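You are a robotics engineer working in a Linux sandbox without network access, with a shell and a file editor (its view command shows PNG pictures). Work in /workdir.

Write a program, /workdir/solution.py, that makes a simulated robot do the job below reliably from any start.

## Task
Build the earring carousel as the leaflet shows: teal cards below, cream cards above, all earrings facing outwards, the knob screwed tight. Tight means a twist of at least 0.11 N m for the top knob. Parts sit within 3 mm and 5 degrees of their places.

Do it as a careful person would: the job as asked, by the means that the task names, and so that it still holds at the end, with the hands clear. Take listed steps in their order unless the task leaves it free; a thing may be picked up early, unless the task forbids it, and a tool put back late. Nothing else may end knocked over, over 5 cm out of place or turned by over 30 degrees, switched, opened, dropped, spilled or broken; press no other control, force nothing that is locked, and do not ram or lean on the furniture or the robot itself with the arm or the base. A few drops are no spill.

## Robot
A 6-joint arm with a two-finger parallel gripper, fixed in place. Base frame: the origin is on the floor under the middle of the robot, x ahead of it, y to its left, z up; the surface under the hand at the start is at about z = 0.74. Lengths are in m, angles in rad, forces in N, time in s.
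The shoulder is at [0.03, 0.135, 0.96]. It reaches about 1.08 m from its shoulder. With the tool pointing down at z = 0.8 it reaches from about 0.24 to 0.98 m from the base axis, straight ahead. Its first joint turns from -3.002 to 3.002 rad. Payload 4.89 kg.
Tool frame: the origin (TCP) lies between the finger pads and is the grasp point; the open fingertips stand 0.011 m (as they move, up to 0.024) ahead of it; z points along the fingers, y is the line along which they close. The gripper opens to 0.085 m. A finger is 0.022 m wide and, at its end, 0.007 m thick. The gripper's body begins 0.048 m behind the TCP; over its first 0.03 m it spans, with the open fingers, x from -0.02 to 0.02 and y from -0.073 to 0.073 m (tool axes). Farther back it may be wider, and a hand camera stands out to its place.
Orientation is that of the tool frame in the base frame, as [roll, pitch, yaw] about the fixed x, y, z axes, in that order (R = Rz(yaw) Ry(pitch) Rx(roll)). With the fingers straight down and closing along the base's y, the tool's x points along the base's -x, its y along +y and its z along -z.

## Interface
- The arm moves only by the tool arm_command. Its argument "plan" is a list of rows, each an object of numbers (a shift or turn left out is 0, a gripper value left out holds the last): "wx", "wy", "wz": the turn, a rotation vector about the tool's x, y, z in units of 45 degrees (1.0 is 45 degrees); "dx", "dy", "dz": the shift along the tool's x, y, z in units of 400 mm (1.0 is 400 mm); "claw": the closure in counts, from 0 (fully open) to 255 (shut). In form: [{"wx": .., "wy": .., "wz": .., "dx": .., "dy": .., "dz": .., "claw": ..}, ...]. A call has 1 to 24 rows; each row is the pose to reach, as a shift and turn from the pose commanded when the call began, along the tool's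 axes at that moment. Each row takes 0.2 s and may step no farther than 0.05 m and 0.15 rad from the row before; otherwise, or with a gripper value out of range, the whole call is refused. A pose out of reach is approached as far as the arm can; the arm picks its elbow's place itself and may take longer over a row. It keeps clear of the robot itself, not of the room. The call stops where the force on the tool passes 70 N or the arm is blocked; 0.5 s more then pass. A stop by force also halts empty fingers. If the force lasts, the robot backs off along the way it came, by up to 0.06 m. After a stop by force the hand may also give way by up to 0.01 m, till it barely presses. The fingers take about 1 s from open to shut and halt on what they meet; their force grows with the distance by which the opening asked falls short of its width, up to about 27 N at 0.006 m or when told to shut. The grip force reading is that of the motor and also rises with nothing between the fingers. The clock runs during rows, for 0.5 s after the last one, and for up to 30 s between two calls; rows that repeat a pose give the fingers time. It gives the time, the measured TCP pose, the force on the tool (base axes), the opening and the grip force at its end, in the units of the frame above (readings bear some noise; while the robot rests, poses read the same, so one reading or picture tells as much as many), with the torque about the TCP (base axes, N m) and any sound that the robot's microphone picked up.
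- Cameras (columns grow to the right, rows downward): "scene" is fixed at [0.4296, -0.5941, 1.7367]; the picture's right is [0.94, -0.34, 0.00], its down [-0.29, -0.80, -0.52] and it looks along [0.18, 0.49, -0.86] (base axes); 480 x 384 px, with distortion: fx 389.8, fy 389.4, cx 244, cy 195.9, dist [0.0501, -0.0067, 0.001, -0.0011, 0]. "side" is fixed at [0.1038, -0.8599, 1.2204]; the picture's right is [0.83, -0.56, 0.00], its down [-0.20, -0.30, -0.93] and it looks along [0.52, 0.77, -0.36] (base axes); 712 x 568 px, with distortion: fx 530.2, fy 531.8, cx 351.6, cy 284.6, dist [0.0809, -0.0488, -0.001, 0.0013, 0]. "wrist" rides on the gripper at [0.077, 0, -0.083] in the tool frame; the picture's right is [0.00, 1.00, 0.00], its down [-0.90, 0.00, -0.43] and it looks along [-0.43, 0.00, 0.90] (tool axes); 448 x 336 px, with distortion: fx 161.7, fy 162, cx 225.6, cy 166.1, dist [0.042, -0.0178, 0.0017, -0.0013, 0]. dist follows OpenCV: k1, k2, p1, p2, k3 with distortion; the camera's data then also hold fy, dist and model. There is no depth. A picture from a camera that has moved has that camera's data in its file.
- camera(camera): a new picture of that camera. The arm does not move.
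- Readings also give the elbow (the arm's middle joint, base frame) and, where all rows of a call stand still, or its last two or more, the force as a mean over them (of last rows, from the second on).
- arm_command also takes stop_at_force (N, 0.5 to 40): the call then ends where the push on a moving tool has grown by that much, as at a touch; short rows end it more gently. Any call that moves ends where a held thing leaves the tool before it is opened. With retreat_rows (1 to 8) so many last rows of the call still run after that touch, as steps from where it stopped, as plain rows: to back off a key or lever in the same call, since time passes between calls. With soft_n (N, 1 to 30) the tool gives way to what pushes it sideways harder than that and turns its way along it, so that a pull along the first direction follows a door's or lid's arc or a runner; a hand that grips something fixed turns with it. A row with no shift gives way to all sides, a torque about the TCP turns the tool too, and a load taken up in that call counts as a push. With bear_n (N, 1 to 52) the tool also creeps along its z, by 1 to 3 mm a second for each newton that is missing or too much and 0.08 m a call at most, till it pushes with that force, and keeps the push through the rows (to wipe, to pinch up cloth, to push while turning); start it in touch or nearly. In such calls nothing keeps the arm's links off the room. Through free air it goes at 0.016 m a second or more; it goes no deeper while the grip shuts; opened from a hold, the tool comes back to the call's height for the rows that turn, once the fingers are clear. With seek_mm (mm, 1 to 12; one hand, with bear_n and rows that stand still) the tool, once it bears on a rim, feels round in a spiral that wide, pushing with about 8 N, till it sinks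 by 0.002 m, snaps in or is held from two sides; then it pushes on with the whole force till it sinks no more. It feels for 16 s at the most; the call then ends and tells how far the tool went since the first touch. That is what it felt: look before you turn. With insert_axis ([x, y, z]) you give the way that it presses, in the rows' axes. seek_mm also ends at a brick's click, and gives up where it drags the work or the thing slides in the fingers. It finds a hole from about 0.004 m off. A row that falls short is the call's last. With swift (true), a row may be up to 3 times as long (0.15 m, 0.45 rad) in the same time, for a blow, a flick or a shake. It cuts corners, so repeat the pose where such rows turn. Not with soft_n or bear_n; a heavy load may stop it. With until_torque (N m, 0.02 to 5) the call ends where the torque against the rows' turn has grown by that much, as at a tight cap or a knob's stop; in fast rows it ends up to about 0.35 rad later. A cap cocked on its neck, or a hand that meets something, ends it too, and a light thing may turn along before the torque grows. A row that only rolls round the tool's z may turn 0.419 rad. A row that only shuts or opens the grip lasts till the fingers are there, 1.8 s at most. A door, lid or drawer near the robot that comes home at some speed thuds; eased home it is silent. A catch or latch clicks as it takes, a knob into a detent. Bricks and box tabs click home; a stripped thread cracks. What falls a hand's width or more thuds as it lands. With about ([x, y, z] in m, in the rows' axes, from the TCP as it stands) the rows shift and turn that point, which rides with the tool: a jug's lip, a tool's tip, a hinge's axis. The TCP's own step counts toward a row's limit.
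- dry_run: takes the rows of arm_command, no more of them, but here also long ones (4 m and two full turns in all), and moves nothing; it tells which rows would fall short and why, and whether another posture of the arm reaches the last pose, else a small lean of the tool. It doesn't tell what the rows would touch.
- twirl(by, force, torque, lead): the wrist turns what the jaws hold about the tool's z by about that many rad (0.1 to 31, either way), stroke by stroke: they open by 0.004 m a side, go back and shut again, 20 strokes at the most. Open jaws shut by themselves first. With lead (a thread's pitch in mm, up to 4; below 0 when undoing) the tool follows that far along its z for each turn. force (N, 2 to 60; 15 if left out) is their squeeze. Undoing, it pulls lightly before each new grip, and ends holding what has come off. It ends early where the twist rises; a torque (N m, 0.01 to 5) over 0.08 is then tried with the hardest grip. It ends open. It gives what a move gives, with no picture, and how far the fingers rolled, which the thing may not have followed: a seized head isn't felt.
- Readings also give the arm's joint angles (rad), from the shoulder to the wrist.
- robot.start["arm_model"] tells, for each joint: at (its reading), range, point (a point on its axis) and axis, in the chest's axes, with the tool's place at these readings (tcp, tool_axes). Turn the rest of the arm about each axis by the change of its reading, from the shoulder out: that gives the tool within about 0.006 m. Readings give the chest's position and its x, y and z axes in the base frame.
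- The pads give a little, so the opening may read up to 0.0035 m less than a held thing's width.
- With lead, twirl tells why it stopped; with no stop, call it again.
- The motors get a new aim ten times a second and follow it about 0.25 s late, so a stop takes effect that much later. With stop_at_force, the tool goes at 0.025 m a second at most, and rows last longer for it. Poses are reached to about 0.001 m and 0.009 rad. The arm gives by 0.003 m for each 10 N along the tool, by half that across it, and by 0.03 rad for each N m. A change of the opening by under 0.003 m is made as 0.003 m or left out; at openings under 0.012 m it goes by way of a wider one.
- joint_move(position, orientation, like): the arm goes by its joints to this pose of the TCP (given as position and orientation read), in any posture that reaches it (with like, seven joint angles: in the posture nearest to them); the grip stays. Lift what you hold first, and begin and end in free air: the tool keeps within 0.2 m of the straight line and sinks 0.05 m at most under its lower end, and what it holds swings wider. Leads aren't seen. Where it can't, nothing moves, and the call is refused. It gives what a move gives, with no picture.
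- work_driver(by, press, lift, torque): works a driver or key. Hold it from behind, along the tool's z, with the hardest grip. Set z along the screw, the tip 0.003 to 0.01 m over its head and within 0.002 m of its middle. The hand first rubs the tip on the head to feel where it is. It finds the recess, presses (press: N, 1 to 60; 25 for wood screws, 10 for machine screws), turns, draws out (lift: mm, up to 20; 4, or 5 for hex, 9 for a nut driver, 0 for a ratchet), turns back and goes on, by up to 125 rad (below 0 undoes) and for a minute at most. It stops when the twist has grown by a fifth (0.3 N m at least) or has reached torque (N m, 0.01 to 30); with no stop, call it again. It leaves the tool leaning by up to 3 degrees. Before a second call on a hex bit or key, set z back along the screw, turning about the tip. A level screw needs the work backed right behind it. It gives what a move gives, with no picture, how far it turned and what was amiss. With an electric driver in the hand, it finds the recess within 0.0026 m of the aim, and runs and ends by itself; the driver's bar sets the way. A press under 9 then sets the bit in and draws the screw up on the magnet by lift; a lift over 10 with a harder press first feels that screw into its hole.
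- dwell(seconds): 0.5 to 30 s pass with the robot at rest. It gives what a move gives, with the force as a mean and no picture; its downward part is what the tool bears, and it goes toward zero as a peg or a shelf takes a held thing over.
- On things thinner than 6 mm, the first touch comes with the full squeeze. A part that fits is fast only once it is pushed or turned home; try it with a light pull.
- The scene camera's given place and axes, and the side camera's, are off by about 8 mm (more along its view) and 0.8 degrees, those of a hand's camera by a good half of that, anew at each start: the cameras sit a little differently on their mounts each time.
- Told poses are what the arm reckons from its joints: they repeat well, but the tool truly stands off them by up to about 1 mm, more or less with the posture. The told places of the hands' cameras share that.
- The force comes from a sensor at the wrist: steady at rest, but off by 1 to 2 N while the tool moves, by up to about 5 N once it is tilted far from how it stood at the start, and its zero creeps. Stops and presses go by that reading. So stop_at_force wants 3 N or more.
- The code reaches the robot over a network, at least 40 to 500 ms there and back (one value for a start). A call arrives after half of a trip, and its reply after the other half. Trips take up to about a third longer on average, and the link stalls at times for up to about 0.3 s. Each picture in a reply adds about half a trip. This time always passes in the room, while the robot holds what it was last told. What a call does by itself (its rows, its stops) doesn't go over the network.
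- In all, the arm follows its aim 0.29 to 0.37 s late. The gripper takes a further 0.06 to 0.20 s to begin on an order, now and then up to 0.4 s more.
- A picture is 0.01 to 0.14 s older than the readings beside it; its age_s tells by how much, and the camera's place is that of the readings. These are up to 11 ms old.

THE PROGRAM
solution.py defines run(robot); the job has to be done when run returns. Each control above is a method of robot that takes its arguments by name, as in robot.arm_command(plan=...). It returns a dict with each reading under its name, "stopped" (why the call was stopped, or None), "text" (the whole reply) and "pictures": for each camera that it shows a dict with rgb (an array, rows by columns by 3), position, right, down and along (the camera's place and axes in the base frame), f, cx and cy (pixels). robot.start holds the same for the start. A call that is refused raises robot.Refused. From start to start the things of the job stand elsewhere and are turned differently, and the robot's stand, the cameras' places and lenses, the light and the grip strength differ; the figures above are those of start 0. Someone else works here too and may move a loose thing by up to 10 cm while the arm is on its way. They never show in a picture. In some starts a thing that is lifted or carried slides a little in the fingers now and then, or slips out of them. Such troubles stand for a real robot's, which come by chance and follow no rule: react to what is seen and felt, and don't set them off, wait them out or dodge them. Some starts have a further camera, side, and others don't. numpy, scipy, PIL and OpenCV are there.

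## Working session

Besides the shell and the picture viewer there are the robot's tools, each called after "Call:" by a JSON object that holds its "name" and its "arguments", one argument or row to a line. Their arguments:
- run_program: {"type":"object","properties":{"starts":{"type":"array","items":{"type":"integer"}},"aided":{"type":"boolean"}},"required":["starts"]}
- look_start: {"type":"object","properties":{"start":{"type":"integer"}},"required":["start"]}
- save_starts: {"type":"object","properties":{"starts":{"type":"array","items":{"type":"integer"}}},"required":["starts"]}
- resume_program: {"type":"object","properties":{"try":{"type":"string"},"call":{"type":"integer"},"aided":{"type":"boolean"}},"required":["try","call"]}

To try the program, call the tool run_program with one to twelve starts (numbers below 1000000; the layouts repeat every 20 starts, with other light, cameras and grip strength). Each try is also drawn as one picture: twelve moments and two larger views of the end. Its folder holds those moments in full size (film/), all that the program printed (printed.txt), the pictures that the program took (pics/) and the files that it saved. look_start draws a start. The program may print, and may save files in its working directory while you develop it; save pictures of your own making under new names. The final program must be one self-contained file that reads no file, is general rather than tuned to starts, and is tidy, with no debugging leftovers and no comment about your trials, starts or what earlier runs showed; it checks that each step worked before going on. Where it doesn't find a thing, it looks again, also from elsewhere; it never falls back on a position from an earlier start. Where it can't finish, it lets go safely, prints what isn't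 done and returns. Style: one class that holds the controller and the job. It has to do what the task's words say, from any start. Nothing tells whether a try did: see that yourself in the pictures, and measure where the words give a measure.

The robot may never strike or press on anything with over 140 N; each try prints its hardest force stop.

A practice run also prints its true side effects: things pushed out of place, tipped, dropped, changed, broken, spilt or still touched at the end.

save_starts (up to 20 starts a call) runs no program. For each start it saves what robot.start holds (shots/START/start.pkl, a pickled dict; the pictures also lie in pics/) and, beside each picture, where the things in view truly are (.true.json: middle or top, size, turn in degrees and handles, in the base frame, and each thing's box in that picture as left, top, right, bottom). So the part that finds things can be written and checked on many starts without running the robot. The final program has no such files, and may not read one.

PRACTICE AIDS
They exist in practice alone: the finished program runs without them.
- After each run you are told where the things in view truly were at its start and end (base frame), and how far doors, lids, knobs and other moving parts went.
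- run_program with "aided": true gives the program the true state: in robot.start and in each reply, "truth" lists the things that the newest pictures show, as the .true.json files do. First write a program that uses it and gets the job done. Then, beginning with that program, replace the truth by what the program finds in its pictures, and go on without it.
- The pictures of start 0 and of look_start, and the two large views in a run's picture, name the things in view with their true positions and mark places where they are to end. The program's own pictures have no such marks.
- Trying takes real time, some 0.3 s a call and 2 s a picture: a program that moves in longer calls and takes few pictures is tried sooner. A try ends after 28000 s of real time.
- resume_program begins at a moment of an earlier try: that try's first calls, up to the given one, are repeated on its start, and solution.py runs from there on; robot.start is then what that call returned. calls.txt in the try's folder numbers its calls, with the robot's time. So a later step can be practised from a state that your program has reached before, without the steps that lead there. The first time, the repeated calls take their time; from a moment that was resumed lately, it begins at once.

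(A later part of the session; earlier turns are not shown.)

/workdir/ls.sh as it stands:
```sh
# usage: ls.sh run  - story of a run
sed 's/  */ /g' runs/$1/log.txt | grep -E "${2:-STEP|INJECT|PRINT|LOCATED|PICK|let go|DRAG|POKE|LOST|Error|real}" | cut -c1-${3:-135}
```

View /workdir/runs/051_start122/film.png

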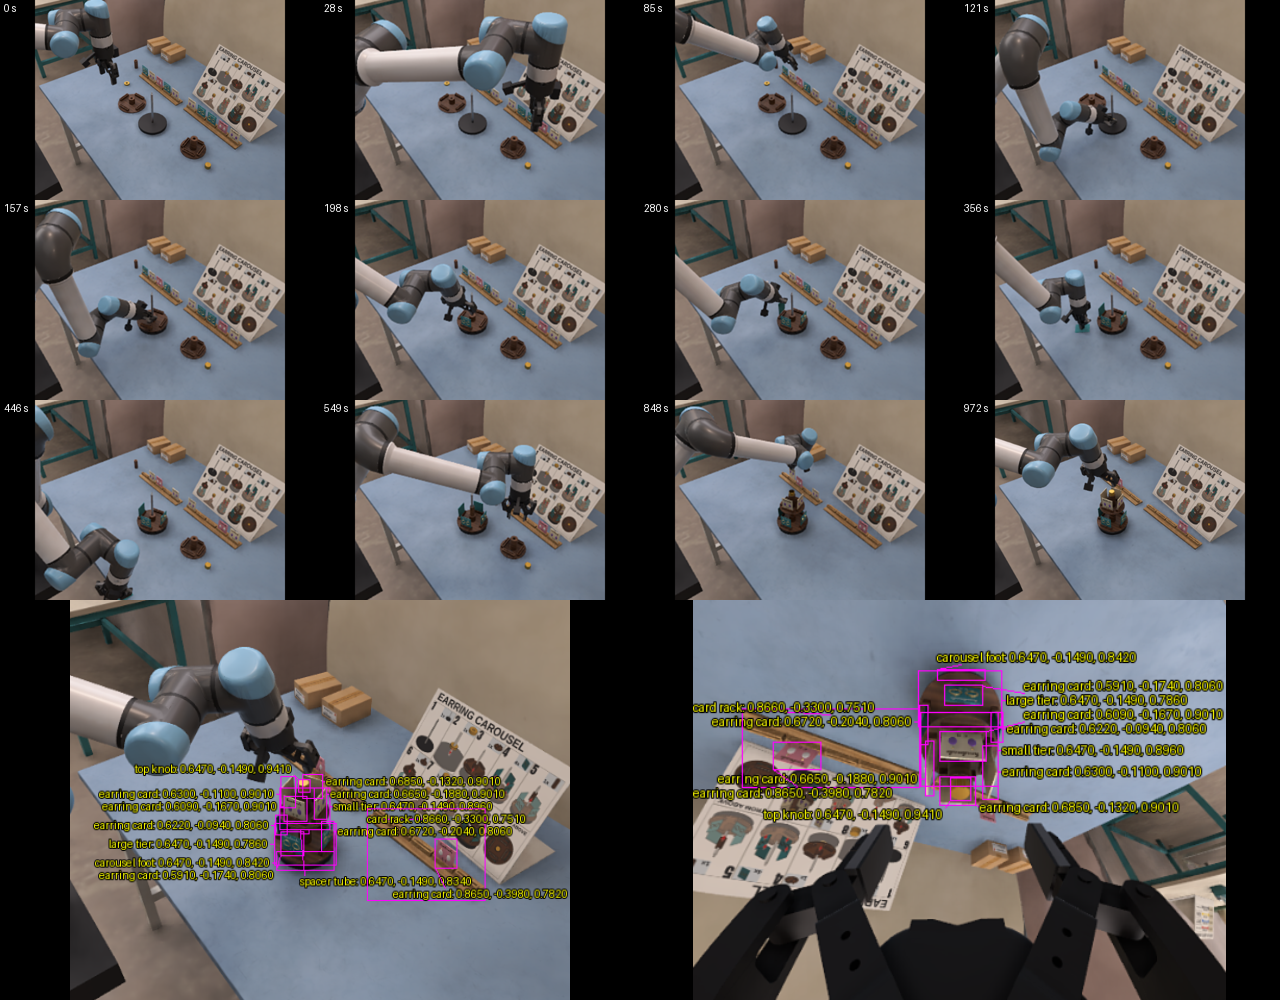

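Call:
{"name": "run_program", "arguments": {
  "starts": [126,127,128,129,130,131,132,133,134,135,136,137],
  "aided": true
}}

```text
start 126: the program ran to its end; ended at 1084 s after 575 calls; force stops 0; side effects: none; picture: runs/052_start126/film.png
truly, at the start (base frame, m): carousel foot middle [0.585, -0.198, 0.842], turned -90.0 degrees; bearing ring middle [0.86, -0.101, 0.745], turned -102.0 degrees; spacer tube middle [0.666, -0.052, 0.767], turned -161.0 degrees; large tier middle [0.518, -0.015, 0.76], turned -93.0 degrees; earring card middle [0.724, 0.147, 0.782], turned -84.0 degrees; earring card middle [0.747, -0.056, 0.782], turned -84.0 degrees; earring card middle [0.727, -0.364, 0.782], turned -90.0 degrees; earring card middle [0.727, -0.432, 0.782], turned -90.0 degrees; small tier middle [0.619, -0.365, 0.775], turned -176.0 degrees; earring card middle [0.731, 0.079, 0.782], turned -84.0 degrees; earring card middle [0.754, -0.123, 0.782], turned -84.0 degrees; earring card middle [0.728, -0.296, 0.782], turned -90.0 degrees; earring card middle [0.727, -0.568, 0.782], turned -90.0 degrees; top knob middle [0.433, -0.296, 0.749], turned 113.0 degrees; earring card middle [0.739, 0.012, 0.782], turned -84.0 degrees; card rack middle [0.741, 0.012, 0.751], turned -84.0 degrees
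truly, at the end (base frame, m): carousel foot middle [0.585, -0.198, 0.842], turned -90.0 degrees; bearing ring middle [0.585, -0.198, 0.761], turned -116.0 degrees; spacer tube middle [0.585, -0.198, 0.834], turned -164.0 degrees; large tier middle [0.585, -0.197, 0.786], turned -93.0 degrees; earring card middle [0.588, -0.137, 0.806], turned 177.0 degrees; earring card middle [0.583, -0.257, 0.806], turned -3.0 degrees; earring card middle [0.645, -0.2, 0.806], turned 87.0 degrees; earring card middle [0.524, -0.193, 0.806], turned -93.0 degrees; small tier middle [0.585, -0.198, 0.896], turned 177.0 degrees; earring card middle [0.627, -0.201, 0.901], turned 87.0 degrees; earring card middle [0.582, -0.241, 0.901], turned -3.0 degrees; earring card middle [0.587, -0.156, 0.901], turned 177.0 degrees; earring card middle [0.542, -0.196, 0.901], turned -93.0 degrees; top knob middle [0.585, -0.198, 0.941], turned 114.0 degrees; earring card middle [0.738, 0.012, 0.782], turned -83.0 degrees; card rack middle [0.74, 0.012, 0.751], turned -83.0 degrees
Setback at teal card 3: the teal card does not go in.
The carousel is built.

start 127: the program ran to its end; ended at 905 s after 446 calls; force stops 0; side effects: none; picture: runs/052_start127/film.png
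truly, at the start (base frame, m): carousel foot middle [0.448, -0.451, 0.842], turned -22.0 degrees; bearing ring middle [0.634, -0.566, 0.745], turned -15.0 degrees; spacer tube middle [0.526, -0.125, 0.767], turned 50.0 degrees; large tier middle [0.599, -0.327, 0.76], turned 135.0 degrees; earring card middle [0.909, -0.282, 0.782], turned -137.0 degrees; earring card middle [0.759, -0.42, 0.782], turned -137.0 degrees; earring card middle [0.375, -0.733, 0.782], turned -136.0 degrees; earring card middle [0.326, -0.78, 0.782], turned -136.0 degrees; small tier middle [0.242, -0.567, 0.775], turned -41.0 degrees; earring card middle [0.859, -0.328, 0.782], turned -137.0 degrees; earring card middle [0.709, -0.466, 0.782], turned -137.0 degrees; earring card middle [0.424, -0.685, 0.782], turned -136.0 degrees; earring card middle [0.229, -0.875, 0.782], turned -136.0 degrees; top knob middle [0.234, -0.961, 0.749], turned -102.0 degrees
truly, at the end (base frame, m): carousel foot middle [0.448, -0.451, 0.842], turned -22.0 degrees; bearing ring middle [0.448, -0.451, 0.761], turned -14.0 degrees; spacer tube middle [0.448, -0.451, 0.834], turned 47.0 degrees; large tier middle [0.448, -0.451, 0.786], turned 133.0 degrees; earring card middle [0.406, -0.408, 0.806], turned -137.0 degrees; earring card middle [0.492, -0.41, 0.806], turned 133.0 degrees; earring card middle [0.488, -0.495, 0.806], turned 43.0 degrees; earring card middle [0.404, -0.493, 0.806], turned -47.0 degrees; small tier middle [0.448, -0.451, 0.896], turned -47.0 degrees; earring card middle [0.419, -0.419, 0.901], turned -137.0 degrees; earring card middle [0.48, -0.422, 0.901], turned 133.0 degrees; earring card middle [0.476, -0.482, 0.901], turned 43.0 degrees; earring card middle [0.417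, -0.479, 0.901], turned -47.0 degrees; top knob middle [0.448, -0.451, 0.941], turned 120.0 degrees; earring card middle [0.809, -0.374, 0.782], turned -137.0 degrees; card rack middle [0.81, -0.375, 0.751], turned -137.0 degrees
Setback at cream card 4: the arm stopped in row 4: the held thing left the tool; the commanded pose is now the measured one.
The carousel is built.

start 128: the program ran to its end; ended at 819 s after 402 calls; force stops 0; side effects: none; picture: runs/052_start128/film.png
truly, at the start (base frame, m): carousel foot middle [0.64, -0.178, 0.842], turned 119.0 degrees; bearing ring middle [0.758, 0.367, 0.745], turned 171.0 degrees; spacer tube middle [0.776, 0.04, 0.767], turned -51.0 degrees; large tier middle [0.646, 0.202, 0.76], turned 46.0 degrees; earring card middle [0.891, 0.217, 0.782], turned -97.0 degrees; earring card middle [0.864, 0.015, 0.782], turned -97.0 degrees; earring card middle [0.873, -0.331, 0.782], turned -104.0 degrees; earring card middle [0.857, -0.397, 0.782], turned -104.0 degrees; small tier middle [0.686, -0.381, 0.775], turned 51.0 degrees; earring card middle [0.882, 0.15, 0.782], turned -97.0 degrees; earring card middle [0.856, -0.053, 0.782], turned -97.0 degrees; earring card middle [0.889, -0.265, 0.782], turned -104.0 degrees; earring card middle [0.824, -0.529, 0.782], turned -104.0 degrees; top knob middle [0.793, -0.146, 0.749], turned -80.0 degrees; earring card middle [0.873, 0.082, 0.782], turned -97.0 degrees; card rack middle [0.875, 0.082, 0.751], turned -97.0 degrees
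truly, at the end (base frame, m): carousel foot middle [0.64, -0.178, 0.842], turned 119.0 degrees; bearing ring middle [0.639, -0.178, 0.761], turned 178.0 degrees; spacer tube middle [0.64, -0.178, 0.834], turned -51.0 degrees; large tier middle [0.639, -0.178, 0.786], turned 44.0 degrees; earring card middle [0.683, -0.136, 0.806], turned 134.0 degrees; earring card middle [0.681, -0.222, 0.806], turned 44.0 degrees; earring card middle [0.597, -0.134, 0.806], turned -136.0 degrees; earring card middle [0.597, -0.219, 0.806], turned -46.0 degrees; small tier middle [0.64, -0.178, 0.896], turned 44.0 degrees; earring card middle [0.671, -0.149, 0.901], turned 134.0 degrees; earring card middle [0.67, -0.208, 0.901], turned 44.0 degrees; earring card middle [0.61, -0.148, 0.901], turned -136.0 degrees; earring card middle [0.609, -0.208, 0.901], turned -46.0 degrees; top knob middle [0.64, -0.178, 0.941], turned -80.0 degrees
Setback at the large tier: the arm stopped in row 8: the held thing left the tool; the commanded pose is now the measured one.
The carousel is built.

start 129: the program ran to its end; ended at 929 s after 369 calls; force stops 0; side effects: none; picture: runs/052_start129/film.png
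truly, at the start (base frame, m): carousel foot middle [0.607, -0.035, 0.842], turned -56.0 degrees; bearing ring middle [0.887, 0.292, 0.745], turned -19.0 degrees; spacer tube middle [0.562, 0.434, 0.767], turned -1.0 degrees; large tier middle [0.646, 0.164, 0.76], turned -97.0 degrees; earring card middle [0.893, 0.216, 0.782], turned -86.0 degrees; earring card middle [0.908, 0.013, 0.782], turned -86.0 degrees; earring card middle [0.766, -0.274, 0.782], turned -93.0 degrees; earring card middle [0.762, -0.342, 0.782], turned -93.0 degrees; small tier middle [0.613, -0.237, 0.775], turned -68.0 degrees; earring card middle [0.898, 0.149, 0.782], turned -86.0 degrees; earring card middle [0.913, -0.055, 0.782], turned -86.0 degrees; earring card middle [0.769, -0.206, 0.782], turned -93.0 degrees; earring card middle [0.756, -0.478, 0.782], turned -93.0 degrees; top knob middle [0.86, -0.406, 0.749], turned 13.0 degrees; earring card middle [0.903, 0.081, 0.782], turned -86.0 degrees; card rack middle [0.905, 0.081, 0.751], turned -86.0 degrees
truly, at the end (base frame, m): carousel foot middle [0.607, -0.035, 0.842], turned -56.0 degrees; bearing ring middle [0.607, -0.036, 0.761], turned -20.0 degrees; spacer tube middle [0.607, -0.035, 0.834], turned 2.0 degrees; large tier middle [0.606, -0.035, 0.786], turned -111.0 degrees; earring card middle [0.55, -0.013, 0.806], turned -111.0 degrees; earring card middle [0.663, -0.057, 0.806], turned 69.0 degrees; earring card middle [0.585, -0.092, 0.806], turned -21.0 degrees; earring card middle [0.628, 0.021, 0.806], turned 159.0 degrees; small tier middle [0.606, -0.035, 0.896], turned -21.0 degrees; earring card middle [0.591, -0.075, 0.901], turned -21.0 degrees; earring card middle [0.567, -0.02, 0.901], turned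 -111.0 degrees; earring card middle [0.621, 0.005, 0.901], turned 159.0 degrees; earring card middle [0.645, -0.05, 0.901], turned 69.0 degrees; top knob middle [0.607, -0.035, 0.941], turned 19.0 degrees
The carousel is built.

start 130: the program ran to its end; ended at 943 s after 454 calls; force stops 0; side effects: none; picture: runs/052_start130/film.png
truly, at the start (base frame, m): carousel foot middle [0.607, 0.173, 0.842], turned -102.0 degrees; bearing ring middle [0.756, 0.241, 0.745], turned 83.0 degrees; spacer tube middle [0.913, 0.558, 0.767], turned -125.0 degrees; large tier middle [0.487, 0.422, 0.76], turned -96.0 degrees; earring card middle [0.735, 0.631, 0.782], turned -90.0 degrees; earring card middle [0.736, 0.427, 0.782], turned -90.0 degrees; earring card middle [0.773, 0.077, 0.782], turned -84.0 degrees; earring card middle [0.78, 0.009, 0.782], turned -84.0 degrees; small tier middle [0.641, -0.018, 0.775], turned -117.0 degrees; earring card middle [0.736, 0.563, 0.782], turned -90.0 degrees; earring card middle [0.736, 0.359, 0.782], turned -90.0 degrees; earring card middle [0.766, 0.144, 0.782], turned -84.0 degrees; earring card middle [0.793, -0.126, 0.782], turned -84.0 degrees; top knob middle [0.52, -0.115, 0.749], turned -161.0 degrees; earring card middle [0.786, -0.059, 0.782], turned -84.0 degrees; card rack middle [0.782, 0.009, 0.751], turned -84.0 degrees
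truly, at the end (base frame, m): carousel foot middle [0.607, 0.173, 0.842], turned -102.0 degrees; bearing ring middle [0.607, 0.172, 0.761], turned 81.0 degrees; spacer tube middle [0.607, 0.173, 0.834], turned -114.0 degrees; large tier middle [0.607, 0.173, 0.786], turned -113.0 degrees; earring card middle [0.552, 0.196, 0.806], turned -113.0 degrees; earring card middle [0.631, 0.229, 0.806], turned 157.0 degrees; earring card middle [0.584, 0.117, 0.806], turned -23.0 degrees; earring card middle [0.663, 0.15, 0.806], turned 67.0 degrees; small tier middle [0.606, 0.173, 0.896], turned -113.0 degrees; earring card middle [0.567, 0.189, 0.901], turned -113.0 degrees; earring card middle [0.59, 0.134, 0.901], turned -23.0 degrees; earring card middle [0.622, 0.212, 0.901], turned 157.0 degrees; earring card middle [0.645, 0.156, 0.901], turned 67.0 degrees; top knob middle [0.607, 0.173, 0.941], turned -139.0 degrees; earring card middle [0.786, -0.059, 0.782], turned -84.0 degrees; card rack middle [0.782, 0.009, 0.751], turned -84.0 degrees
Setback at the large tier: the arm stopped in row 5: the held thing left the tool; the commanded pose is now the measured one.
The carousel is built.

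start 131: the program ran to its end; ended at 817 s after 388 calls; force stops 0; side effects: none; picture: runs/052_start131/film.png
truly, at the start (base frame, m): carousel foot middle [0.532, -0.056, 0.842], turned 172.0 degrees; bearing ring middle [0.886, 0.09, 0.745], turned 169.0 degrees; spacer tube middle [0.885, 0.333, 0.767], turned 95.0 degrees; large tier middle [0.508, 0.149, 0.76], turned 127.0 degrees; earring card middle [0.717, 0.298, 0.782], turned -93.0 degrees; earring card middle [0.708, 0.094, 0.782], turned -93.0 degrees; earring card middle [0.692, -0.143, 0.782], turned -81.0 degrees; earring card middle [0.703, -0.21, 0.782], turned -81.0 degrees; small tier middle [0.493, -0.291, 0.775], turned 85.0 degrees; earring card middle [0.714, 0.23, 0.782], turned -93.0 degrees; earring card middle [0.705, 0.026, 0.782], turned -93.0 degrees; earring card middle [0.681, -0.076, 0.782], turned -81.0 degrees; earring card middle [0.725, -0.344, 0.782], turned -81.0 degrees; top knob middle [0.58, -0.431, 0.749], turned -57.0 degrees; earring card middle [0.711, 0.162, 0.782], turned -93.0 degrees; card rack middle [0.713, 0.162, 0.751], turned -93.0 degrees
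truly, at the end (base frame, m): carousel foot middle [0.532, -0.056, 0.842], turned 172.0 degrees; bearing ring middle [0.532, -0.057, 0.761], turned 114.0 degrees; spacer tube middle [0.532, -0.056, 0.834], turned 91.0 degrees; large tier middle [0.532, -0.056, 0.786], turned 114.0 degrees; earring card middle [0.588, -0.033, 0.806], turned 114.0 degrees; earring card middle [0.508, -0.002, 0.806], turned -156.0 degrees; earring card middle [0.555, -0.111, 0.806], turned 24.0 degrees; earring card middle [0.476, -0.081, 0.806], turned -66.0 degrees; small tier middle [0.532, -0.057, 0.896], turned 114.0 degrees; earring card middle [0.493, -0.074, 0.901], turned -66.0 degrees; earring card middle [0.571, -0.04, 0.901], turned 114.0 degrees; earring card middle [0.515, -0.018, 0.901], turned -156.0 degrees; earring card middle [0.549, -0.096, 0.901], turned 24.0 degrees; top knob middle [0.532, -0.056, 0.941], turned -59.0 degrees; earring card middle [0.713, -0.277, 0.782], turned -81.0 degrees; card rack middle [0.704, -0.21, 0.751], turned -81.0 degrees
The carousel is built.

start 132: the program ran to its end; ended at 833 s after 358 calls; force stops 0; side effects: none; picture: runs/052_start132/film.png
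truly, at the start (base frame, m): carousel foot middle [0.655, -0.044, 0.842], turned -105.0 degrees; bearing ring middle [0.573, 0.361, 0.745], turned -157.0 degrees; spacer tube middle [0.649, 0.474, 0.767], turned 87.0 degrees; large tier middle [0.596, 0.182, 0.76], turned -155.0 degrees; earring card middle [0.847, 0.406, 0.782], turned -88.0 degrees; earring card middle [0.854, 0.202, 0.782], turned -88.0 degrees; earring card middle [0.798, -0.146, 0.782], turned -94.0 degrees; earring card middle [0.793, -0.214, 0.782], turned -94.0 degrees; small tier middle [0.424, -0.233, 0.775], turned 86.0 degrees; earring card middle [0.849, 0.338, 0.782], turned -88.0 degrees; earring card middle [0.857, 0.134, 0.782], turned -88.0 degrees; earring card middle [0.802, -0.078, 0.782], turned -94.0 degrees; earring card middle [0.784, -0.35, 0.782], turned -94.0 degrees; top knob middle [0.648, -0.364, 0.749], turned -147.0 degrees; earring card middle [0.789, -0.282, 0.782], turned -94.0 degrees; card rack middle [0.795, -0.214, 0.751], turned -94.0 degrees
truly, at the end (base frame, m): carousel foot middle [0.655, -0.044, 0.842], turned -105.0 degrees; bearing ring middle [0.656, -0.045, 0.761], turned -164.0 degrees; spacer tube middle [0.655, -0.045, 0.834], turned 62.0 degrees; large tier middle [0.655, -0.044, 0.786], turned -158.0 degrees; earring card middle [0.712, -0.023, 0.806], turned 112.0 degrees; earring card middle [0.598, -0.066, 0.806], turned -68.0 degrees; earring card middle [0.677, -0.099, 0.806], turned 22.0 degrees; earring card middle [0.632, 0.012, 0.806], turned -158.0 degrees; small tier middle [0.656, -0.045, 0.896], turned 113.0 degrees; earring card middle [0.639, -0.005, 0.901], turned -157.0 degrees; earring card middle [0.616, -0.06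, 0.901], turned -67.0 degrees; earring card middle [0.694, -0.028, 0.901], turned 113.0 degrees; earring card middle [0.672, -0.083, 0.901], turned 23.0 degrees; top knob middle [0.655, -0.044, 0.941], turned -143.0 degrees
The carousel is built.

start 133: the program ran to its end; ended at 911 s after 430 calls; force stops 0; side effects: none; picture: runs/052_start133/film.png
truly, at the start (base frame, m): carousel foot middle [0.636, -0.115, 0.842], turned 17.0 degrees; bearing ring middle [0.883, 0.186, 0.745], turned -119.0 degrees; spacer tube middle [0.907, -0.067, 0.767], turned -18.0 degrees; large tier middle [0.611, 0.109, 0.76], turned -112.0 degrees; earring card middle [0.78, 0.196, 0.782], turned -83.0 degrees; earring card middle [0.805, -0.007, 0.782], turned -83.0 degrees; earring card middle [0.839, -0.29, 0.782], turned -92.0 degrees; earring card middle [0.836, -0.358, 0.782], turned -92.0 degrees; small tier middle [0.669, -0.335, 0.775], turned 168.0 degrees; earring card middle [0.788, 0.128, 0.782], turned -83.0 degrees; earring card middle [0.814, -0.074, 0.782], turned -83.0 degrees; earring card middle [0.842, -0.222, 0.782], turned -92.0 degrees; earring card middle [0.83, -0.494, 0.782], turned -92.0 degrees; top knob middle [0.629, -0.454, 0.749], turned 80.0 degrees; earring card middle [0.797, 0.061, 0.782], turned -83.0 degrees
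truly, at the end (base frame, m): carousel foot middle [0.636, -0.115, 0.842], turned 17.0 degrees; bearing ring middle [0.636, -0.115, 0.761], turned -157.0 degrees; spacer tube middle [0.637, -0.115, 0.834], turned -31.0 degrees; large tier middle [0.637, -0.115, 0.786], turned -140.0 degrees; earring card middle [0.684, -0.077, 0.806], turned 130.0 degrees; earring card middle [0.599, -0.068, 0.806], turned -140.0 degrees; earring card middle [0.675, -0.16, 0.806], turned 40.0 degrees; earring card middle [0.59, -0.154, 0.806], turned -50.0 degrees; small tier middle [0.636, -0.115, 0.896], turned 130.0 degrees; earring card middle [0.669, -0.088, 0.901], turned 130.0 degrees; earring card middle [0.609, -0.082, 0.901], turned -140.0 degrees; earring card middle [0.664, -0.148, 0.901], turned 40.0 degrees; earring card middle [0.604, -0.143, 0.901], turned -50.0 degrees; top knob middle [0.636, -0.115, 0.941], turned 75.0 degrees; earring card middle [0.797, 0.061, 0.782], turned -83.0 degrees
The carousel is built.

start 134: the program ran to its end; ended at 991 s after 466 calls; force stops 0; side effects: none; picture: runs/052_start134/film.png
truly, at the start (base frame, m): carousel foot middle [0.649, -0.252, 0.842], turned 170.0 degrees; bearing ring middle [0.57, 0.277, 0.745], turned 94.0 degrees; spacer tube middle [0.759, 0.252, 0.767], turned 179.0 degrees; large tier middle [0.556, -0.02, 0.76], turned 169.0 degrees; earring card middle [0.856, 0.142, 0.782], turned -99.0 degrees; earring card middle [0.826, -0.06, 0.782], turned -99.0 degrees; earring card middle [0.801, -0.364, 0.782], turned -90.0 degrees; earring card middle [0.801, -0.432, 0.782], turned -90.0 degrees; small tier middle [0.577, -0.514, 0.775], turned 179.0 degrees; earring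 card middle [0.846, 0.075, 0.782], turned -99.0 degrees; earring card middle [0.816, -0.127, 0.782], turned -99.0 degrees; earring card middle [0.802, -0.296, 0.782], turned -90.0 degrees; earring card middle [0.801, -0.568, 0.782], turned -90.0 degrees; top knob middle [0.79, -0.644, 0.749], turned -22.0 degrees; earring card middle [0.836, 0.008, 0.782], turned -99.0 degrees; card rack middle [0.838, 0.007, 0.751], turned -99.0 degrees
truly, at the end (base frame, m): carousel foot middle [0.649, -0.252, 0.842], turned 170.0 degrees; bearing ring middle [0.649, -0.252, 0.761], turned 95.0 degrees; spacer tube middle [0.649, -0.252, 0.834], turned -178.0 degrees; large tier middle [0.649, -0.251, 0.786], turned 158.0 degrees; earring card middle [0.671, -0.195, 0.806], turned 158.0 degrees; earring card middle [0.704, -0.273, 0.806], turned 68.0 degrees; earring card middle [0.626, -0.308, 0.806], turned -22.0 degrees; earring card middle [0.593, -0.229, 0.806], turned -112.0 degrees; small tier middle [0.649, -0.251, 0.896], turned 157.0 degrees; earring card middle [0.666, -0.212, 0.901], turned 157.0 degrees; earring card middle [0.689, -0.267, 0.901], turned 67.0 degrees; earring card middle [0.632, -0.29, 0.901], turned -23.0 degrees; earring card middle [0.61, -0.233, 0.901], turned -113.0 degrees; top knob middle [0.649, -0.252, 0.941], turned -18.0 degrees; card rack middle [0.804, -0.432, 0.751], turned -90.0 degrees; earring card middle [0.836, 0.008, 0.782], turned -99.0 degrees
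Setback at the large tier: the arm stopped in row 6: the held thing left the tool; the commanded pose is now the measured one.
The carousel is built.

start 135: the program ran to its end; ended at 959 s after 452 calls; force stops 0; side effects: none; picture: runs/052_start135/film.png
truly, at the start (base frame, m): carousel foot middle [0.614, -0.073, 0.842], turned 66.0 degrees; bearing ring middle [0.696, 0.054, 0.745], turned 95.0 degrees; spacer tube middle [0.715, 0.199, 0.767], turned -159.0 degrees; large tier middle [0.582, 0.206, 0.76], turned 164.0 degrees; earring card middle [0.793, 0.336, 0.782], turned -90.0 degrees; earring card middle [0.793, 0.132, 0.782], turned -90.0 degrees; earring card middle [0.775, -0.263, 0.782], turned -91.0 degrees; earring card middle [0.774, -0.331, 0.782], turned -91.0 degrees; small tier middle [0.612, -0.286, 0.775], turned 39.0 degrees; earring card middle [0.793, 0.268, 0.782], turned -90.0 degrees; earring card middle [0.793, 0.064, 0.782], turned -90.0 degrees; earring card middle [0.777, -0.195, 0.782], turned -91.0 degrees; earring card middle [0.771, -0.467, 0.782], turned -91.0 degrees; top knob middle [0.621, -0.403, 0.749], turned 36.0 degrees; earring card middle [0.773, -0.399, 0.782], turned -91.0 degrees
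truly, at the end (base frame, m): carousel foot middle [0.611, -0.071, 0.842], turned 66.0 degrees; bearing ring middle [0.611, -0.072, 0.761], turned 49.0 degrees; spacer tube middle [0.611, -0.071, 0.834], turned -170.0 degrees; large tier middle [0.611, -0.071, 0.786], turned 158.0 degrees; earring card middle [0.555, -0.047, 0.806], turned -112.0 degrees; earring card middle [0.589, -0.128, 0.806], turned -22.0 degrees; earring card middle [0.634, -0.015, 0.806], turned 158.0 degrees; earring card middle [0.667, -0.093, 0.806], turned 68.0 degrees; small tier middle [0.611, -0.071, 0.896], turned 68.0 degrees; earring card middle [0.596, -0.111, 0.901], turned -22.0 degrees; earring card middle [0.627, -0.032, 0.901], turned 158.0 degrees; earring card middle [0.65, -0.086, 0.901], turned 68.0 degrees; earring card middle [0.571, -0.055, 0.901], turned -112.0 degrees; top knob middle [0.611, -0.071, 0.941], turned 41.0 degrees; earring card middle [0.793, 0.2, 0.782], turned -90.0 degrees
Setback at the large tier: the arm stopped in row 5: the held thing left the tool; the commanded pose is now the measured one.
The carousel is built.

start 136: the program ran to its end; ended at 764 s after 363 calls; force stops 0; side effects: none; picture: runs/052_start136/film.png
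truly, at the start (base frame, m): carousel foot middle [0.697, -0.054, 0.842], turned 61.0 degrees; bearing ring middle [0.724, 0.434, 0.745], turned 31.0 degrees; spacer tube middle [0.808, 0.45, 0.767], turned 115.0 degrees; large tier middle [0.637, 0.192, 0.76], turned -122.0 degrees; earring card middle [0.874, 0.348, 0.782], turned -81.0 degrees; earring card middle [0.906, 0.147, 0.782], turned -81.0 degrees; earring card middle [0.847, -0.217, 0.782], turned -87.0 degrees; earring card middle [0.851, -0.285, 0.782], turned -87.0 degrees; small tier middle [0.726, -0.252, 0.775], turned 166.0 degrees; earring card middle [0.885, 0.281, 0.782], turned -81.0 degrees; earring card middle [0.917, 0.079, 0.782], turned -81.0 degrees; earring card middle [0.844, -0.149, 0.782], turned -87.0 degrees; earring card middle [0.858, -0.421, 0.782], turned -87.0 degrees; top knob middle [0.66, -0.383, 0.749], turned -50.0 degrees; earring card middle [0.895, 0.214, 0.782], turned -81.0 degrees; card rack middle [0.897, 0.214, 0.751], turned -81.0 degrees
truly, at the end (base frame, m): carousel foot middle [0.697, -0.054, 0.842], turned 61.0 degrees; bearing ring middle [0.697, -0.054, 0.761], turned 21.0 degrees; spacer tube middle [0.697, -0.053, 0.834], turned 120.0 degrees; large tier middle [0.697, -0.053, 0.786], turned -113.0 degrees; earring card middle [0.642, -0.029, 0.806], turned -113.0 degrees; earring card middle [0.674, -0.11, 0.806], turned -23.0 degrees; earring card middle [0.721, 0.002, 0.806], turned 157.0 degrees; earring card middle [0.753, -0.077, 0.806], turned 67.0 degrees; small tier middle [0.697, -0.054, 0.896], turned 156.0 degrees; earring card middle [0.715, -0.015, 0.901], turned 156.0 degrees; earring card middle [0.679, -0.093, 0.901], turned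 -24.0 degrees; earring card middle [0.735, -0.072, 0.901], turned 65.0 degrees; earring card middle [0.658, -0.037, 0.901], turned -114.0 degrees; top knob middle [0.697, -0.054, 0.941], turned -42.0 degrees; card rack middle [0.853, -0.285, 0.751], turned -87.0 degrees; earring card middle [0.856, -0.353, 0.782], turned -87.0 degrees
The carousel is built.

start 137: the program ran to its end; ended at 776 s after 351 calls; force stops 0; side effects: none; picture: runs/052_start137/film.png
truly, at the start (base frame, m): carousel foot middle [0.602, -0.095, 0.842], turned 67.0 degrees; bearing ring middle [0.879, 0.427, 0.745], turned -133.0 degrees; spacer tube middle [0.902, 0.354, 0.767], turned -171.0 degrees; large tier middle [0.563, 0.134, 0.76], turned -81.0 degrees; earring card middle [0.934, 0.237, 0.782], turned -106.0 degrees; earring card middle [0.877, 0.041, 0.782], turned -106.0 degrees; earring card middle [0.778, -0.226, 0.782], turned -91.0 degrees; earring card middle [0.777, -0.294, 0.782], turned -91.0 degrees; small tier middle [0.636, -0.288, 0.775], turned -68.0 degrees; earring card middle [0.915, 0.172, 0.782], turned -106.0 degrees; earring card middle [0.858, -0.024, 0.782], turned -106.0 degrees; earring card middle [0.78, -0.158, 0.782], turned -91.0 degrees; earring card middle [0.774, -0.43, 0.782], turned -91.0 degrees; top knob middle [0.432, -0.352, 0.749], turned 66.0 degrees; earring card middle [0.775, -0.362, 0.782], turned -91.0 degrees; card rack middle [0.779, -0.294, 0.751], turned -91.0 degrees
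truly, at the end (base frame, m): carousel foot middle [0.602, -0.095, 0.842], turned 67.0 degrees; bearing ring middle [0.602, -0.095, 0.761], turned -85.0 degrees; spacer tube middle [0.602, -0.095, 0.834], turned -172.0 degrees; large tier middle [0.602, -0.095, 0.786], turned -112.0 degrees; earring card middle [0.546, -0.073, 0.806], turned -112.0 degrees; earring card middle [0.657, -0.117, 0.806], turned 68.0 degrees; earring card middle [0.58, -0.151, 0.806], turned -22.0 degrees; earring card middle [0.624, -0.039, 0.806], turned 158.0 degrees; small tier middle [0.602, -0.095, 0.896], turned -22.0 degrees; earring card middle [0.562, -0.079, 0.901], turned -112.0 degrees; earring card middle [0.618, -0.055, 0.901], turned 158.0 degrees; earring card middle [0.586, -0.134, 0.901], turned -22.0 degrees; earring card middle [0.642, -0.11, 0.901], turned 68.0 degrees; top knob middle [0.602, -0.095, 0.941], turned 74.0 degrees; earring card middle [0.896, 0.107, 0.782], turned -106.0 degrees; card rack middle [0.898, 0.106, 0.751], turned -106.0 degrees
The carousel is built.
```

```bash
cd /workdir; for n in 126 127 128 130 133 134 135; do echo == $n; sh ls.sh 052_start$n "INJECT|PRINT|LOCATED|POKE|Error|real|REHEARSE|SHORT|MOVED|SLIDE|BUG" 150 | cut -c1-150; done; echo; for n in 126 127 128 129 130 131 132 133 134 135 136 137; do echo $n $(grep -c "STOP" runs/052_start$n/log.txt) twirls $(grep -c TEXT runs/052_start$n/log.txt) $(grep "TEXT" runs/052_start$n/log.txt | tail -1 | cut -c1-110); done
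```

```text
== 126
[118 239s] SLIDE teal card world [ 0.9 -1.6 -0.8] tilt 0.0 -> 0.0 at [0.643, -0.201, 0.834] after 9.4 w 0.002
[191 329s] MOVED earring card [0.526, -0.196, 0.806] -93.0 0 -> [0.524, -0.194, 0.806] -93.0 3 tool [0.5746, -0.2571, 0.88]
[271 410s] SLIDE teal card world [-1.3 -0.5 1.1] tilt 0.0 -> 0.0 at [0.581, -0.258, 0.836] after 142.8 w 0.002
[287 428s] PRINT Setback at teal card 3: the teal card does not go in.
[290 430s] SLIDE teal card world [-0.3 -1.4 -0.3] tilt 0.0 -> 35.0 at [0.459, -0.501, 0.791] after 164.3 w 0.002
[299 446s] LOCATED teal card at [ 462.6 -495.4 1. ] lean 90 x_up 1.00 top 67 base None err [-0.4 0.6 -2.1] yaw 9.8 tilt 90
[349 559s] SLIDE teal card world [-0.3 -0.7 -0.9] tilt 91.0 -> 29.0 at [0.374, -0.473, 0.81] after 7.9 w 0.002
[350 566s] SLIDE teal card world [ 1.3 -1.1 -2.9] tilt 29.0 -> 2.0 at [0.583, -0.258, 0.831] after 13.4 w 0.002
[354 574s] MOVED earring card [0.644, -0.202, 0.806] 87.0 0 -> [0.646, -0.2, 0.806] 88.0 4 tool [0.5734, -0.2546, 0.8673]
[482 932s] SLIDE cream card world [ 0.5 1.6 -1.4] tilt 0.0 -> 0.0 at [0.543, -0.195, 0.918] after 8.5 w 0.002
[501 960s] SLIDE cream card world [ 1.9 -0.8 -4.1] tilt 0.0 -> 1.0 at [0.586, -0.157, 0.926] after 7.6 w 0.002
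[524 1000s] SLIDE cream card world [-0.3 -2.1 -0.1] tilt 1.0 -> 0.0 at [0.583, -0.24, 0.919] after 9.2 w 0.002
[547 1037s] MOVED earring card [0.587, -0.157, 0.903] 177.0 1 -> [0.587, -0.155, 0.901] 177.0 3 tool [0.6254, -0.1904, 0.961]
[575 1084s] PRINT The carousel is built.
[575 1084s] real 1178 cpu 118 pics 111
== 127
[141 258s] SLIDE teal card world [-0.6 1.5 -0.9] tilt 0.0 -> 2.0 at [0.492, -0.412, 0.823] after 14.1 w 0.002
[373 797s] SLIDE cream card world [ -0.9 -0.3 -28.3] tilt 0.0 -> 1.0 at [0.424, -0.686, 0.782] after 1.5 w 0.0
[373 798s] PRINT Setback at cream card 4: the arm stopped in row 4: the held thing left the tool; the commanded pose is now the measured one.
[384 813s] LOCATED cream card at [ 424.1 -686.2 42. ] lean 0 x_up 0.00 top 0 base rack err [ 0.1 -0.2 0.1] yaw 0.2 tilt 1
[446 905s] PRINT The carousel is built.
[446 905s] real 1015 cpu 88 pics 96
== 128
[75 152s] SLIDE large tier world [ 21.9 63. -134.8] tilt 0.0 -> 0.0 at [0.6, 0.084, 0.76] after 4.7 w 0.0
[75 155s] PRINT Setback at the large tier: the arm stopped in row 8: the held thing left the tool; the commanded pose is now the measured one.
[83 167s] LOCATED large tier at [600.1 83.7 20. ] lean 0 x_up 0.00 top 0 base None err [ 0.1 -0.3 -0.3] yaw -0.5 tilt 0
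[202 354s] MOVED earring card [0.599, -0.136, 0.807] -136.0 0 -> [0.597, -0.134, 0.806] -136.0 3 tool [0.6751, -0.225, 0.8803]
[263 444s] SLIDE small tier world [-0.2 -0.9 -6. ] tilt 0.0 -> 1.0 at [0.639, -0.179, 0.975] after 8.0 w 0.0308
[308 675s] SLIDE cream card world [ 0.1 0.3 -4.3] tilt 0.0 -> 1.0 at [0.611, -0.206, 0.926] after 5.8 w 0.0021
[402 819s] PRINT The carousel is built.
[402 819s] real 986 cpu 93 pics 87
== 130
[72 156s] MOVED large tier [0.487, 0.422, 0.76] -96.0 0 -> [0.492, 0.408, 0.76] -96.0 0 tool [0.514, 0.3508, 0.8826]
[72 156s] SLIDE large tier world [ -29.2 58.8 -104. ] tilt 0.0 -> 0.0 at [0.492, 0.408, 0.76] after 5.1 w 0.0
[72 159s] PRINT Setback at the large tier: the arm stopped in row 5: the held thing left the tool; the commanded pose is now the measured one.
[80 174s] LOCATED large tier at [491.7 407.9 20. ] lean 0 x_up 0.00 top 0 base None err [-0.3 -0.1 0. ] yaw -0.0 tilt 0
[212 395s] SLIDE spacer world [ 1.7 1.4 -1.3] tilt 0.0 -> 1.0 at [0.608, 0.175, 0.995] after 8.7 w 0.0216
[219 412s] SLIDE spacer world [-1.1 -0.8 1.5] tilt 1.0 -> 0.0 at [0.607, 0.173, 0.835] after 24.1 w 0.0211
[254 473s] MOVED earring card [0.63, 0.227, 0.807] 158.0 0 -> [0.632, 0.229, 0.806] 157.0 3 tool [0.6071, 0.1731, 0.93]
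[386 833s] MOVED earring card [0.592, 0.135, 0.902] -24.0 0 -> [0.59, 0.133, 0.901] -23.0 4 tool [0.6395, 0.148, 0.9626]
[454 942s] PRINT The carousel is built.
[454 942s] real 1064 cpu 97 pics 96
== 133
[76 166s] SLIDE large tier world [-2.7 -2.7 -1.7] tilt 0.0 -> 0.0 at [0.634, -0.119, 0.986] after 6.8 w 0.0328
[430 911s] PRINT The carousel is built.
[430 911s] real 1023 cpu 91 pics 91
== 134
[75 166s] SLIDE large tier world [ -43. 50.5 -127.7] tilt 0.0 -> 0.0 at [0.595, -0.044, 0.76] after 5.6 w 0.0
[75 170s] PRINT Setback at the large tier: the arm stopped in row 6: the held thing left the tool; the commanded pose is now the measured one.
[83 182s] LOCATED large tier at [594.8 -44.1 20. ] lean 0 x_up 0.00 top 0 base None err [-0.2 -0.1 -0.1] yaw -0.5 tilt 0
[398 864s] SLIDE cream card world [ 0.1 -0.2 -5. ] tilt 0.0 -> 1.0 at [0.633, -0.29, 0.925] after 83.4 w 0.0019
[466 991s] PRINT The carousel is built.
[466 991s] real 1082 cpu 93 pics 99
== 135
[71 148s] SLIDE large tier world [ -1.4 -0.2 -39.7] tilt 0.0 -> 0.0 at [0.581, 0.207, 0.76] after 1.8 w 0.0
[71 150s] PRINT Setback at the large tier: the arm stopped in row 5: the held thing left the tool; the commanded pose is now the measured one.
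[79 166s] LOCATED large tier at [580.9 207.4 20. ] lean 0 x_up 0.00 top 0 base None err [-0.1 0.4 0.2] yaw -0.1 tilt 0
[92 184s] SLIDE large tier world [ 0.1 1.3 -4.8] tilt 0.0 -> 2.0 at [0.612, -0.072, 0.983] after 7.5 w 0.0308
[134 268s] SLIDE teal card world [-1.2 -0.2 -2.9] tilt 0.0 -> 1.0 at [0.698, -0.124, 0.832] after 7.9 w 0.002
[177 348s] SLIDE teal card world [-0.9 0.6 -6.2] tilt 0.0 -> 0.0 at [0.592, -0.127, 0.829] after 7.5 w 0.002
[278 514s] SLIDE knob world [ 0.5 -0.6 -1.8] tilt 0.0 -> 0.0 at [0.613, -0.072, 0.968] after 33.8 w 0.0255
[284 522s] MOVED spacer tube [0.614, -0.073, 0.834] -170.0 1 -> [0.612, -0.071, 0.834] -170.0 0 tool [0.6129, -0.0724, 0.9892]
[284 522s] SLIDE knob world [-0.5 0.3 -1.8] tilt 0.0 -> 0.0 at [0.612, -0.073, 0.966] after 41.2 w 0.0255
[290 529s] MOVED carousel foot [0.614, -0.073, 0.842] 66.0 0 -> [0.611, -0.072, 0.842] 66.0 0 tool [0.6123, -0.0721, 0.9923]
[290 529s] MOVED bearing ring [0.614, -0.073, 0.761] 49.0 0 -> [0.611, -0.072, 0.761] 50.0 0 tool [0.6123, -0.0721, 0.9923]
[290 529s] MOVED large tier [0.613, -0.073, 0.786] 158.0 0 -> [0.611, -0.071, 0.786] 158.0 0 tool [0.6123, -0.0721, 0.9923]
[290 529s] MOVED earring card [0.559, -0.05, 0.807] -112.0 0 -> [0.555, -0.048, 0.806] -112.0 3 tool [0.6123, -0.0721, 0.9923]
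[290 529s] MOVED earring card [0.592, -0.128, 0.807] -22.0 0 -> [0.589, -0.128, 0.806] -22.0 3 tool [0.6123, -0.0721, 0.9923]
[290 529s] MOVED earring card [0.636, -0.018, 0.807] 158.0 0 -> [0.634, -0.015, 0.806] 158.0 3 tool [0.6123, -0.0721, 0.9923]
[290 529s] MOVED small tier [0.614, -0.072, 0.896] 68.0 0 -> [0.611, -0.071, 0.896] 68.0 0 tool [0.6123, -0.0721, 0.9923]
[307 548s] MOVED earring card [0.669, -0.094, 0.805] 68.0 1 -> [0.666, -0.093, 0.806] 68.0 0 tool [0.6104, -0.0712, 0.972]
[333 761s] SLIDE cream card world [ 0.7 -1.1 -5.9] tilt 0.0 -> 1.0 at [0.572, -0.057, 0.924] after 7.5 w 0.002
[404 872s] SLIDE cream card world [-1.6 0.4 -0.2] tilt 0.0 -> 0.0 at [0.646, -0.091, 0.929] after 34.1 w 0.002
[452 959s] PRINT The carousel is built.
[452 959s] real 1085 cpu 92 pics 96

126 34 twirls 4 [464 893s] TEXT the twist at the wrist rose to the torque asked for 0.017 [('carou', [0.585, -0.198, 0.842
127 12 twirls 4 [290 659s] TEXT the twist at the wrist rose to the torque asked for 0.0 [('carou', [0.448, -0.451, 0.842],
128 8 twirls 4 [292 644s] TEXT the twist at the wrist rose to the torque asked for 0.017 [('carou', [0.64, -0.178, 0.842]
129 4 twirls 4 [253 694s] TEXT the twist at the wrist rose to the torque asked for 0.017 [('carou', [0.607, -0.035, 0.842
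130 17 twirls 4 [279 670s] TEXT the twist at the wrist rose to the torque asked for 0.0 [('carou', [0.607, 0.173, 0.842],
131 8 twirls 4 [271 621s] TEXT the twist at the wrist rose to the torque asked for 0.0 [('carou', [0.532, -0.056, 0.842],
132 2 twirls 4 [247 628s] TEXT the twist at the wrist rose to the torque asked for 0.0 [('carou', [0.655, -0.044, 0.842],
133 15 twirls 4 [325 721s] TEXT the twist at the wrist rose to the torque asked for 0.017 [('carou', [0.636, -0.115, 0.842
134 17 twirls 4 [289 703s] TEXT the twist at the wrist rose to the torque asked for 0.0 [('carou', [0.649, -0.252, 0.842],
135 18 twirls 4 [317 724s] TEXT the twist at the wrist rose to the torque asked for 0.0 [('carou', [0.611, -0.071, 0.842],
136 4 twirls 4 [244 567s] TEXT the twist at the wrist rose to the torque asked for 0.017 [('carou', [0.697, -0.054, 0.842
137 1 twirls 4 [246 590s] TEXT the twist at the wrist rose to the torque asked for 0.017 [('carou', [0.602, -0.095, 0.842
```

```bash
cd /workdir && sed 's/  */ /g' runs/052_start126/log.txt | awk '/STEP 5 /,/does not go in/' | grep -vE "^\[[0-9]+ [0-9]+s\] measure large tier" | cut -c1-170 | head -50;  sed 's/  */ /g' runs/052_start126/log.txt | awk '/STEP 5 /,/does not go in/' | grep -E "measure large tier" | cut -c1-170 | head -8; sed 's/  */ /g' runs/052_start126/log.txt | grep -E "calib|entered"| cut -c1-150
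```

```text
[127 253s] STEP 5 teal card 3
[130 259s] measure rack v [31] True 57/59 move [-0.2 0. 0. 0. 0. 0.1] err [-1.3 0.2 -0.6] yaw 0.0 tilt 0
[130 259s] seated teal card 39/39 move [ 0.1 -0.1 -0.2 -0.1 0.4 -0.2] err [ 0.3 0.6 -1.1] yaw 0.5 tilt 1
[130 259s] read True pattern 0.6
[130 259s] PICK teal card tilt 40 gyaw 90.0 roll 1.4 span 0.57 gaps [20. 20. 18.3 20. 20. 20. 20. ]
[133 264s] measure rack v [32] True 60/60 move [-0.5 0. 0. 0. 0. 0. ] err [-0.8 0.2 -0.6] yaw 0.0 tilt 0
[137 270s] picked w 0.002 err [ 1. 0.8 -1.6] yaw 0.5 tilt 0
[137 270s] ENTER roll -0.7 gaps [20. 20. 13.7 20. 20. 20. 20. ] held err [ 1. 0.8 -1.6] yaw 0.5 tilt 0
[141 278s] STOP [3] row 6: the force on the tool changed by a [0.5735, -0.2556, 0.864] [0.1, 0.2, 0.7] 0.002 
[147 284s] STOP [3] row 6: the force on the tool changed by a [0.573, -0.2551, 0.8643] [0.5, -0.3, 0.7] 0.002 
[153 290s] STOP [3] row 6: the force on the tool changed by a [0.5757, -0.2546, 0.864] [0.6, -1.2, 0.8] 0.002 
[159 296s] STOP [3] row 6: the force on the tool changed by a [0.5714, -0.255, 0.8641] [0.2, -0.5, 0.0] 0.002 
[165 302s] STOP [3] row 6: the force on the tool changed by a [0.5776, -0.2546, 0.8639] [0.7, -0.4, -0.1] 0.002 
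[171 308s] STOP [3] row 6: the force on the tool changed by a [0.5696, -0.2547, 0.864] [0.9, -0.3, 0.7] 0.002 
[177 314s] STOP [3] row 6: the force on the tool changed by a [0.579, -0.255, 0.8639] [0.6, -0.5, 0.5] 0.002 
[183 321s] STOP [3] row 8: the force on the tool changed by a [0.5746, -0.2532, 0.8612] [0.4, -1.2, -1.4] 0.002 
[189 327s] STOP [3] row 6: the force on the tool changed by a [0.5743, -0.257, 0.8641] [0.6, -0.3, 0.1] 0.002 
[191 329s] MOVED earring card [0.526, -0.196, 0.806] -93.0 0 -> [0.524, -0.194, 0.806] -93.0 3 tool [0.5746, -0.2571, 0.88]
[195 333s] STOP [3] row 6: the force on the tool changed by a [0.5687, -0.2542, 0.8642] [-0.3, -0.4, 0.0] 0.002 
[201 340s] STOP [3] row 6: the force on the tool changed by a [0.5803, -0.2547, 0.864] [-0.1, -0.5, 0.3] 0.002 
[207 346s] STOP [3] row 6: the force on the tool changed by a [0.5728, -0.253, 0.864] [-0.1, -0.8, 0.3] 0.002 
[213 352s] STOP [3] row 6: the force on the tool changed by a [0.5756, -0.2529, 0.8641] [1.0, -0.5, -0.7] 0.002 
[219 358s] STOP [3] row 6: the force on the tool changed by a [0.5729, -0.2562, 0.8643] [0.5, -0.1, -0.3] 0.002 
[225 364s] STOP [3] row 6: the force on the tool changed by a [0.5757, -0.2575, 0.8642] [0.2, -0.2, 0.6] 0.002 
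[231 370s] STOP [3] row 6: the force on the tool changed by a [0.5669, -0.2543, 0.8643] [0.6, -0.5, -0.1] 0.002 
[237 376s] STOP [3] row 6: the force on the tool changed by a [0.5825, -0.2551, 0.8638] [0.6, 0.1, -0.5] 0.002 
[243 383s] STOP [3] row 6: the force on the tool changed by a [0.5712, -0.253, 0.8643] [0.6, -0.6, 0.2] 0.002 
[249 389s] STOP [3] row 6: the force on the tool changed by a [0.5779, -0.2531, 0.8643] [0.1, -0.3, -0.7] 0.002 
[255 395s] STOP [3] row 6: the force on the tool changed by a [0.5717, -0.2569, 0.864] [0.7, 0.1, 0.1] 0.002 
[261 401s] STOP [3] row 6: the force on the tool changed by a [0.5773, -0.2562, 0.864] [0.5, -0.5, 0.0] 0.002 
[267 407s] STOP [3] row 6: the force on the tool changed by a [0.5705, -0.2527, 0.8641] [0.1, -0.6, 0.1] 0.002 
[271 410s] SLIDE teal card world [-1.3 -0.5 1.1] tilt 0.0 -> 0.0 at [0.581, -0.258, 0.836] after 142.8 w 0.002
[273 413s] STOP [3] row 6: the force on the tool changed by a [0.5795, -0.253, 0.8641] [0.7, 0.3, 0.3] 0.002 
[279 420s] STOP [3] row 6: the force on the tool changed by a [0.5703, -0.2565, 0.8642] [0.8, -0.5, 0.3] 0.002 
[285 426s] STOP [3] row 7: the force on the tool changed by a [0.5789, -0.257, 0.864] [0.4, -0.8, 0.2] 0.002 
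[287 428s] PRINT Setback at teal card 3: the teal card does not go in.
[140 276s] measure large tier v [33] True 163/242 move [ 0.4 -0.1 0. 0. 0. -0.3] err [-0.5 -0.1 -1.1] yaw -0.1 tilt 0
[146 282s] measure large tier v [34] True 142/233 move [0.4 0.8 0. 0. 0. 0.1] err [-0.5 -0.3 -1.1] yaw 0.0 tilt 0
[152 288s] measure large tier v [35] True 146/228 move [ 0.7 0.9 0. 0. 0. -0.1] err [-0.1 -0.2 -1.1] yaw -0.1 tilt 0
[158 294s] measure large tier v [36] True 140/223 move [0.2 0.7 0. 0. 0. 0.4] err [-0.7 -0.3 -1.1] yaw -0.6 tilt 0
[164 300s] measure large tier v [37] True 143/228 move [ 0.3 0.9 0. 0. 0. -0.2] err [-0.5 -0.1 -1.1] yaw 0.2 tilt 0
[170 307s] measure large tier v [38] True 140/224 move [-0.1 1. 0. 0. 0. 0.2] err [-0.9 -0. -1.1] yaw -0.6 tilt 0
[176 313s] measure large tier v [39] True 139/230 move [ 0.2 0.9 0. 0. 0. -0. ] err [-0.7 -0.1 -1.1] yaw -0.7 tilt 0
[182 319s] measure large tier v [40] True 145/220 move [0.2 0.9 0. 0. 0. 0.2] err [-0.6 -0.1 -1.1] yaw -0.5 tilt 0
[25 47s] calib 0.98 [ 6.3 4.9 -5.3 3.2 6.8 5.3] 0.7397
[34 86s] calib 0.95 [ 4.2 -0.8 -5.4 -1. 7.8 6.6] 0.7389
[56 130s] entered [ 0.1 -0.3] h 167.1 F [1.4, 0.1, -0.6]
[78 166s] entered [ 0.3 -0.3] h 156.9 F [0.2, 0.1, -1.8]
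[99 208s] entered [-0.6 0.6] h 6.3 F [0.4, 0.5, 0.3]
[121 245s] entered [ 1.1 -0.2] h 6.0 F [0.0, -0.4, -0.6]
[360 581s] entered [-0.9 -1.3] h 6.2 F [0.2, -0.8, -0.7]
[381 616s] entered [ 0.3 -0.3] h 5.8 F [1.1, 0.3, -0.3]
[403 648s] entered [ 0.6 -1.2] h 117.0 F [0.8, 0.5, -1.0]
[438 704s] entered [0.5 0.2] h 62.3 F [0.6, 0.3, -0.7]
[460 735s] entered [-0. -0.1] h 6.2 F [0.9, 0.2, 1.0]
[483 936s] entered [-0.5 -0.5] h 5.9 F [0.6, 0.1, -0.6]
[504 970s] entered [ 0. -0.8] h 6.6 F [0.1, -0.2, -0.2]
[525 1004s] entered [1.5 0.7] h 6.1 F [-0.1, -0.2, -0.4]
[553 1045s] entered [0.3 0.8] h 6.0 F [-0.2, -0.4, -0.6]
```

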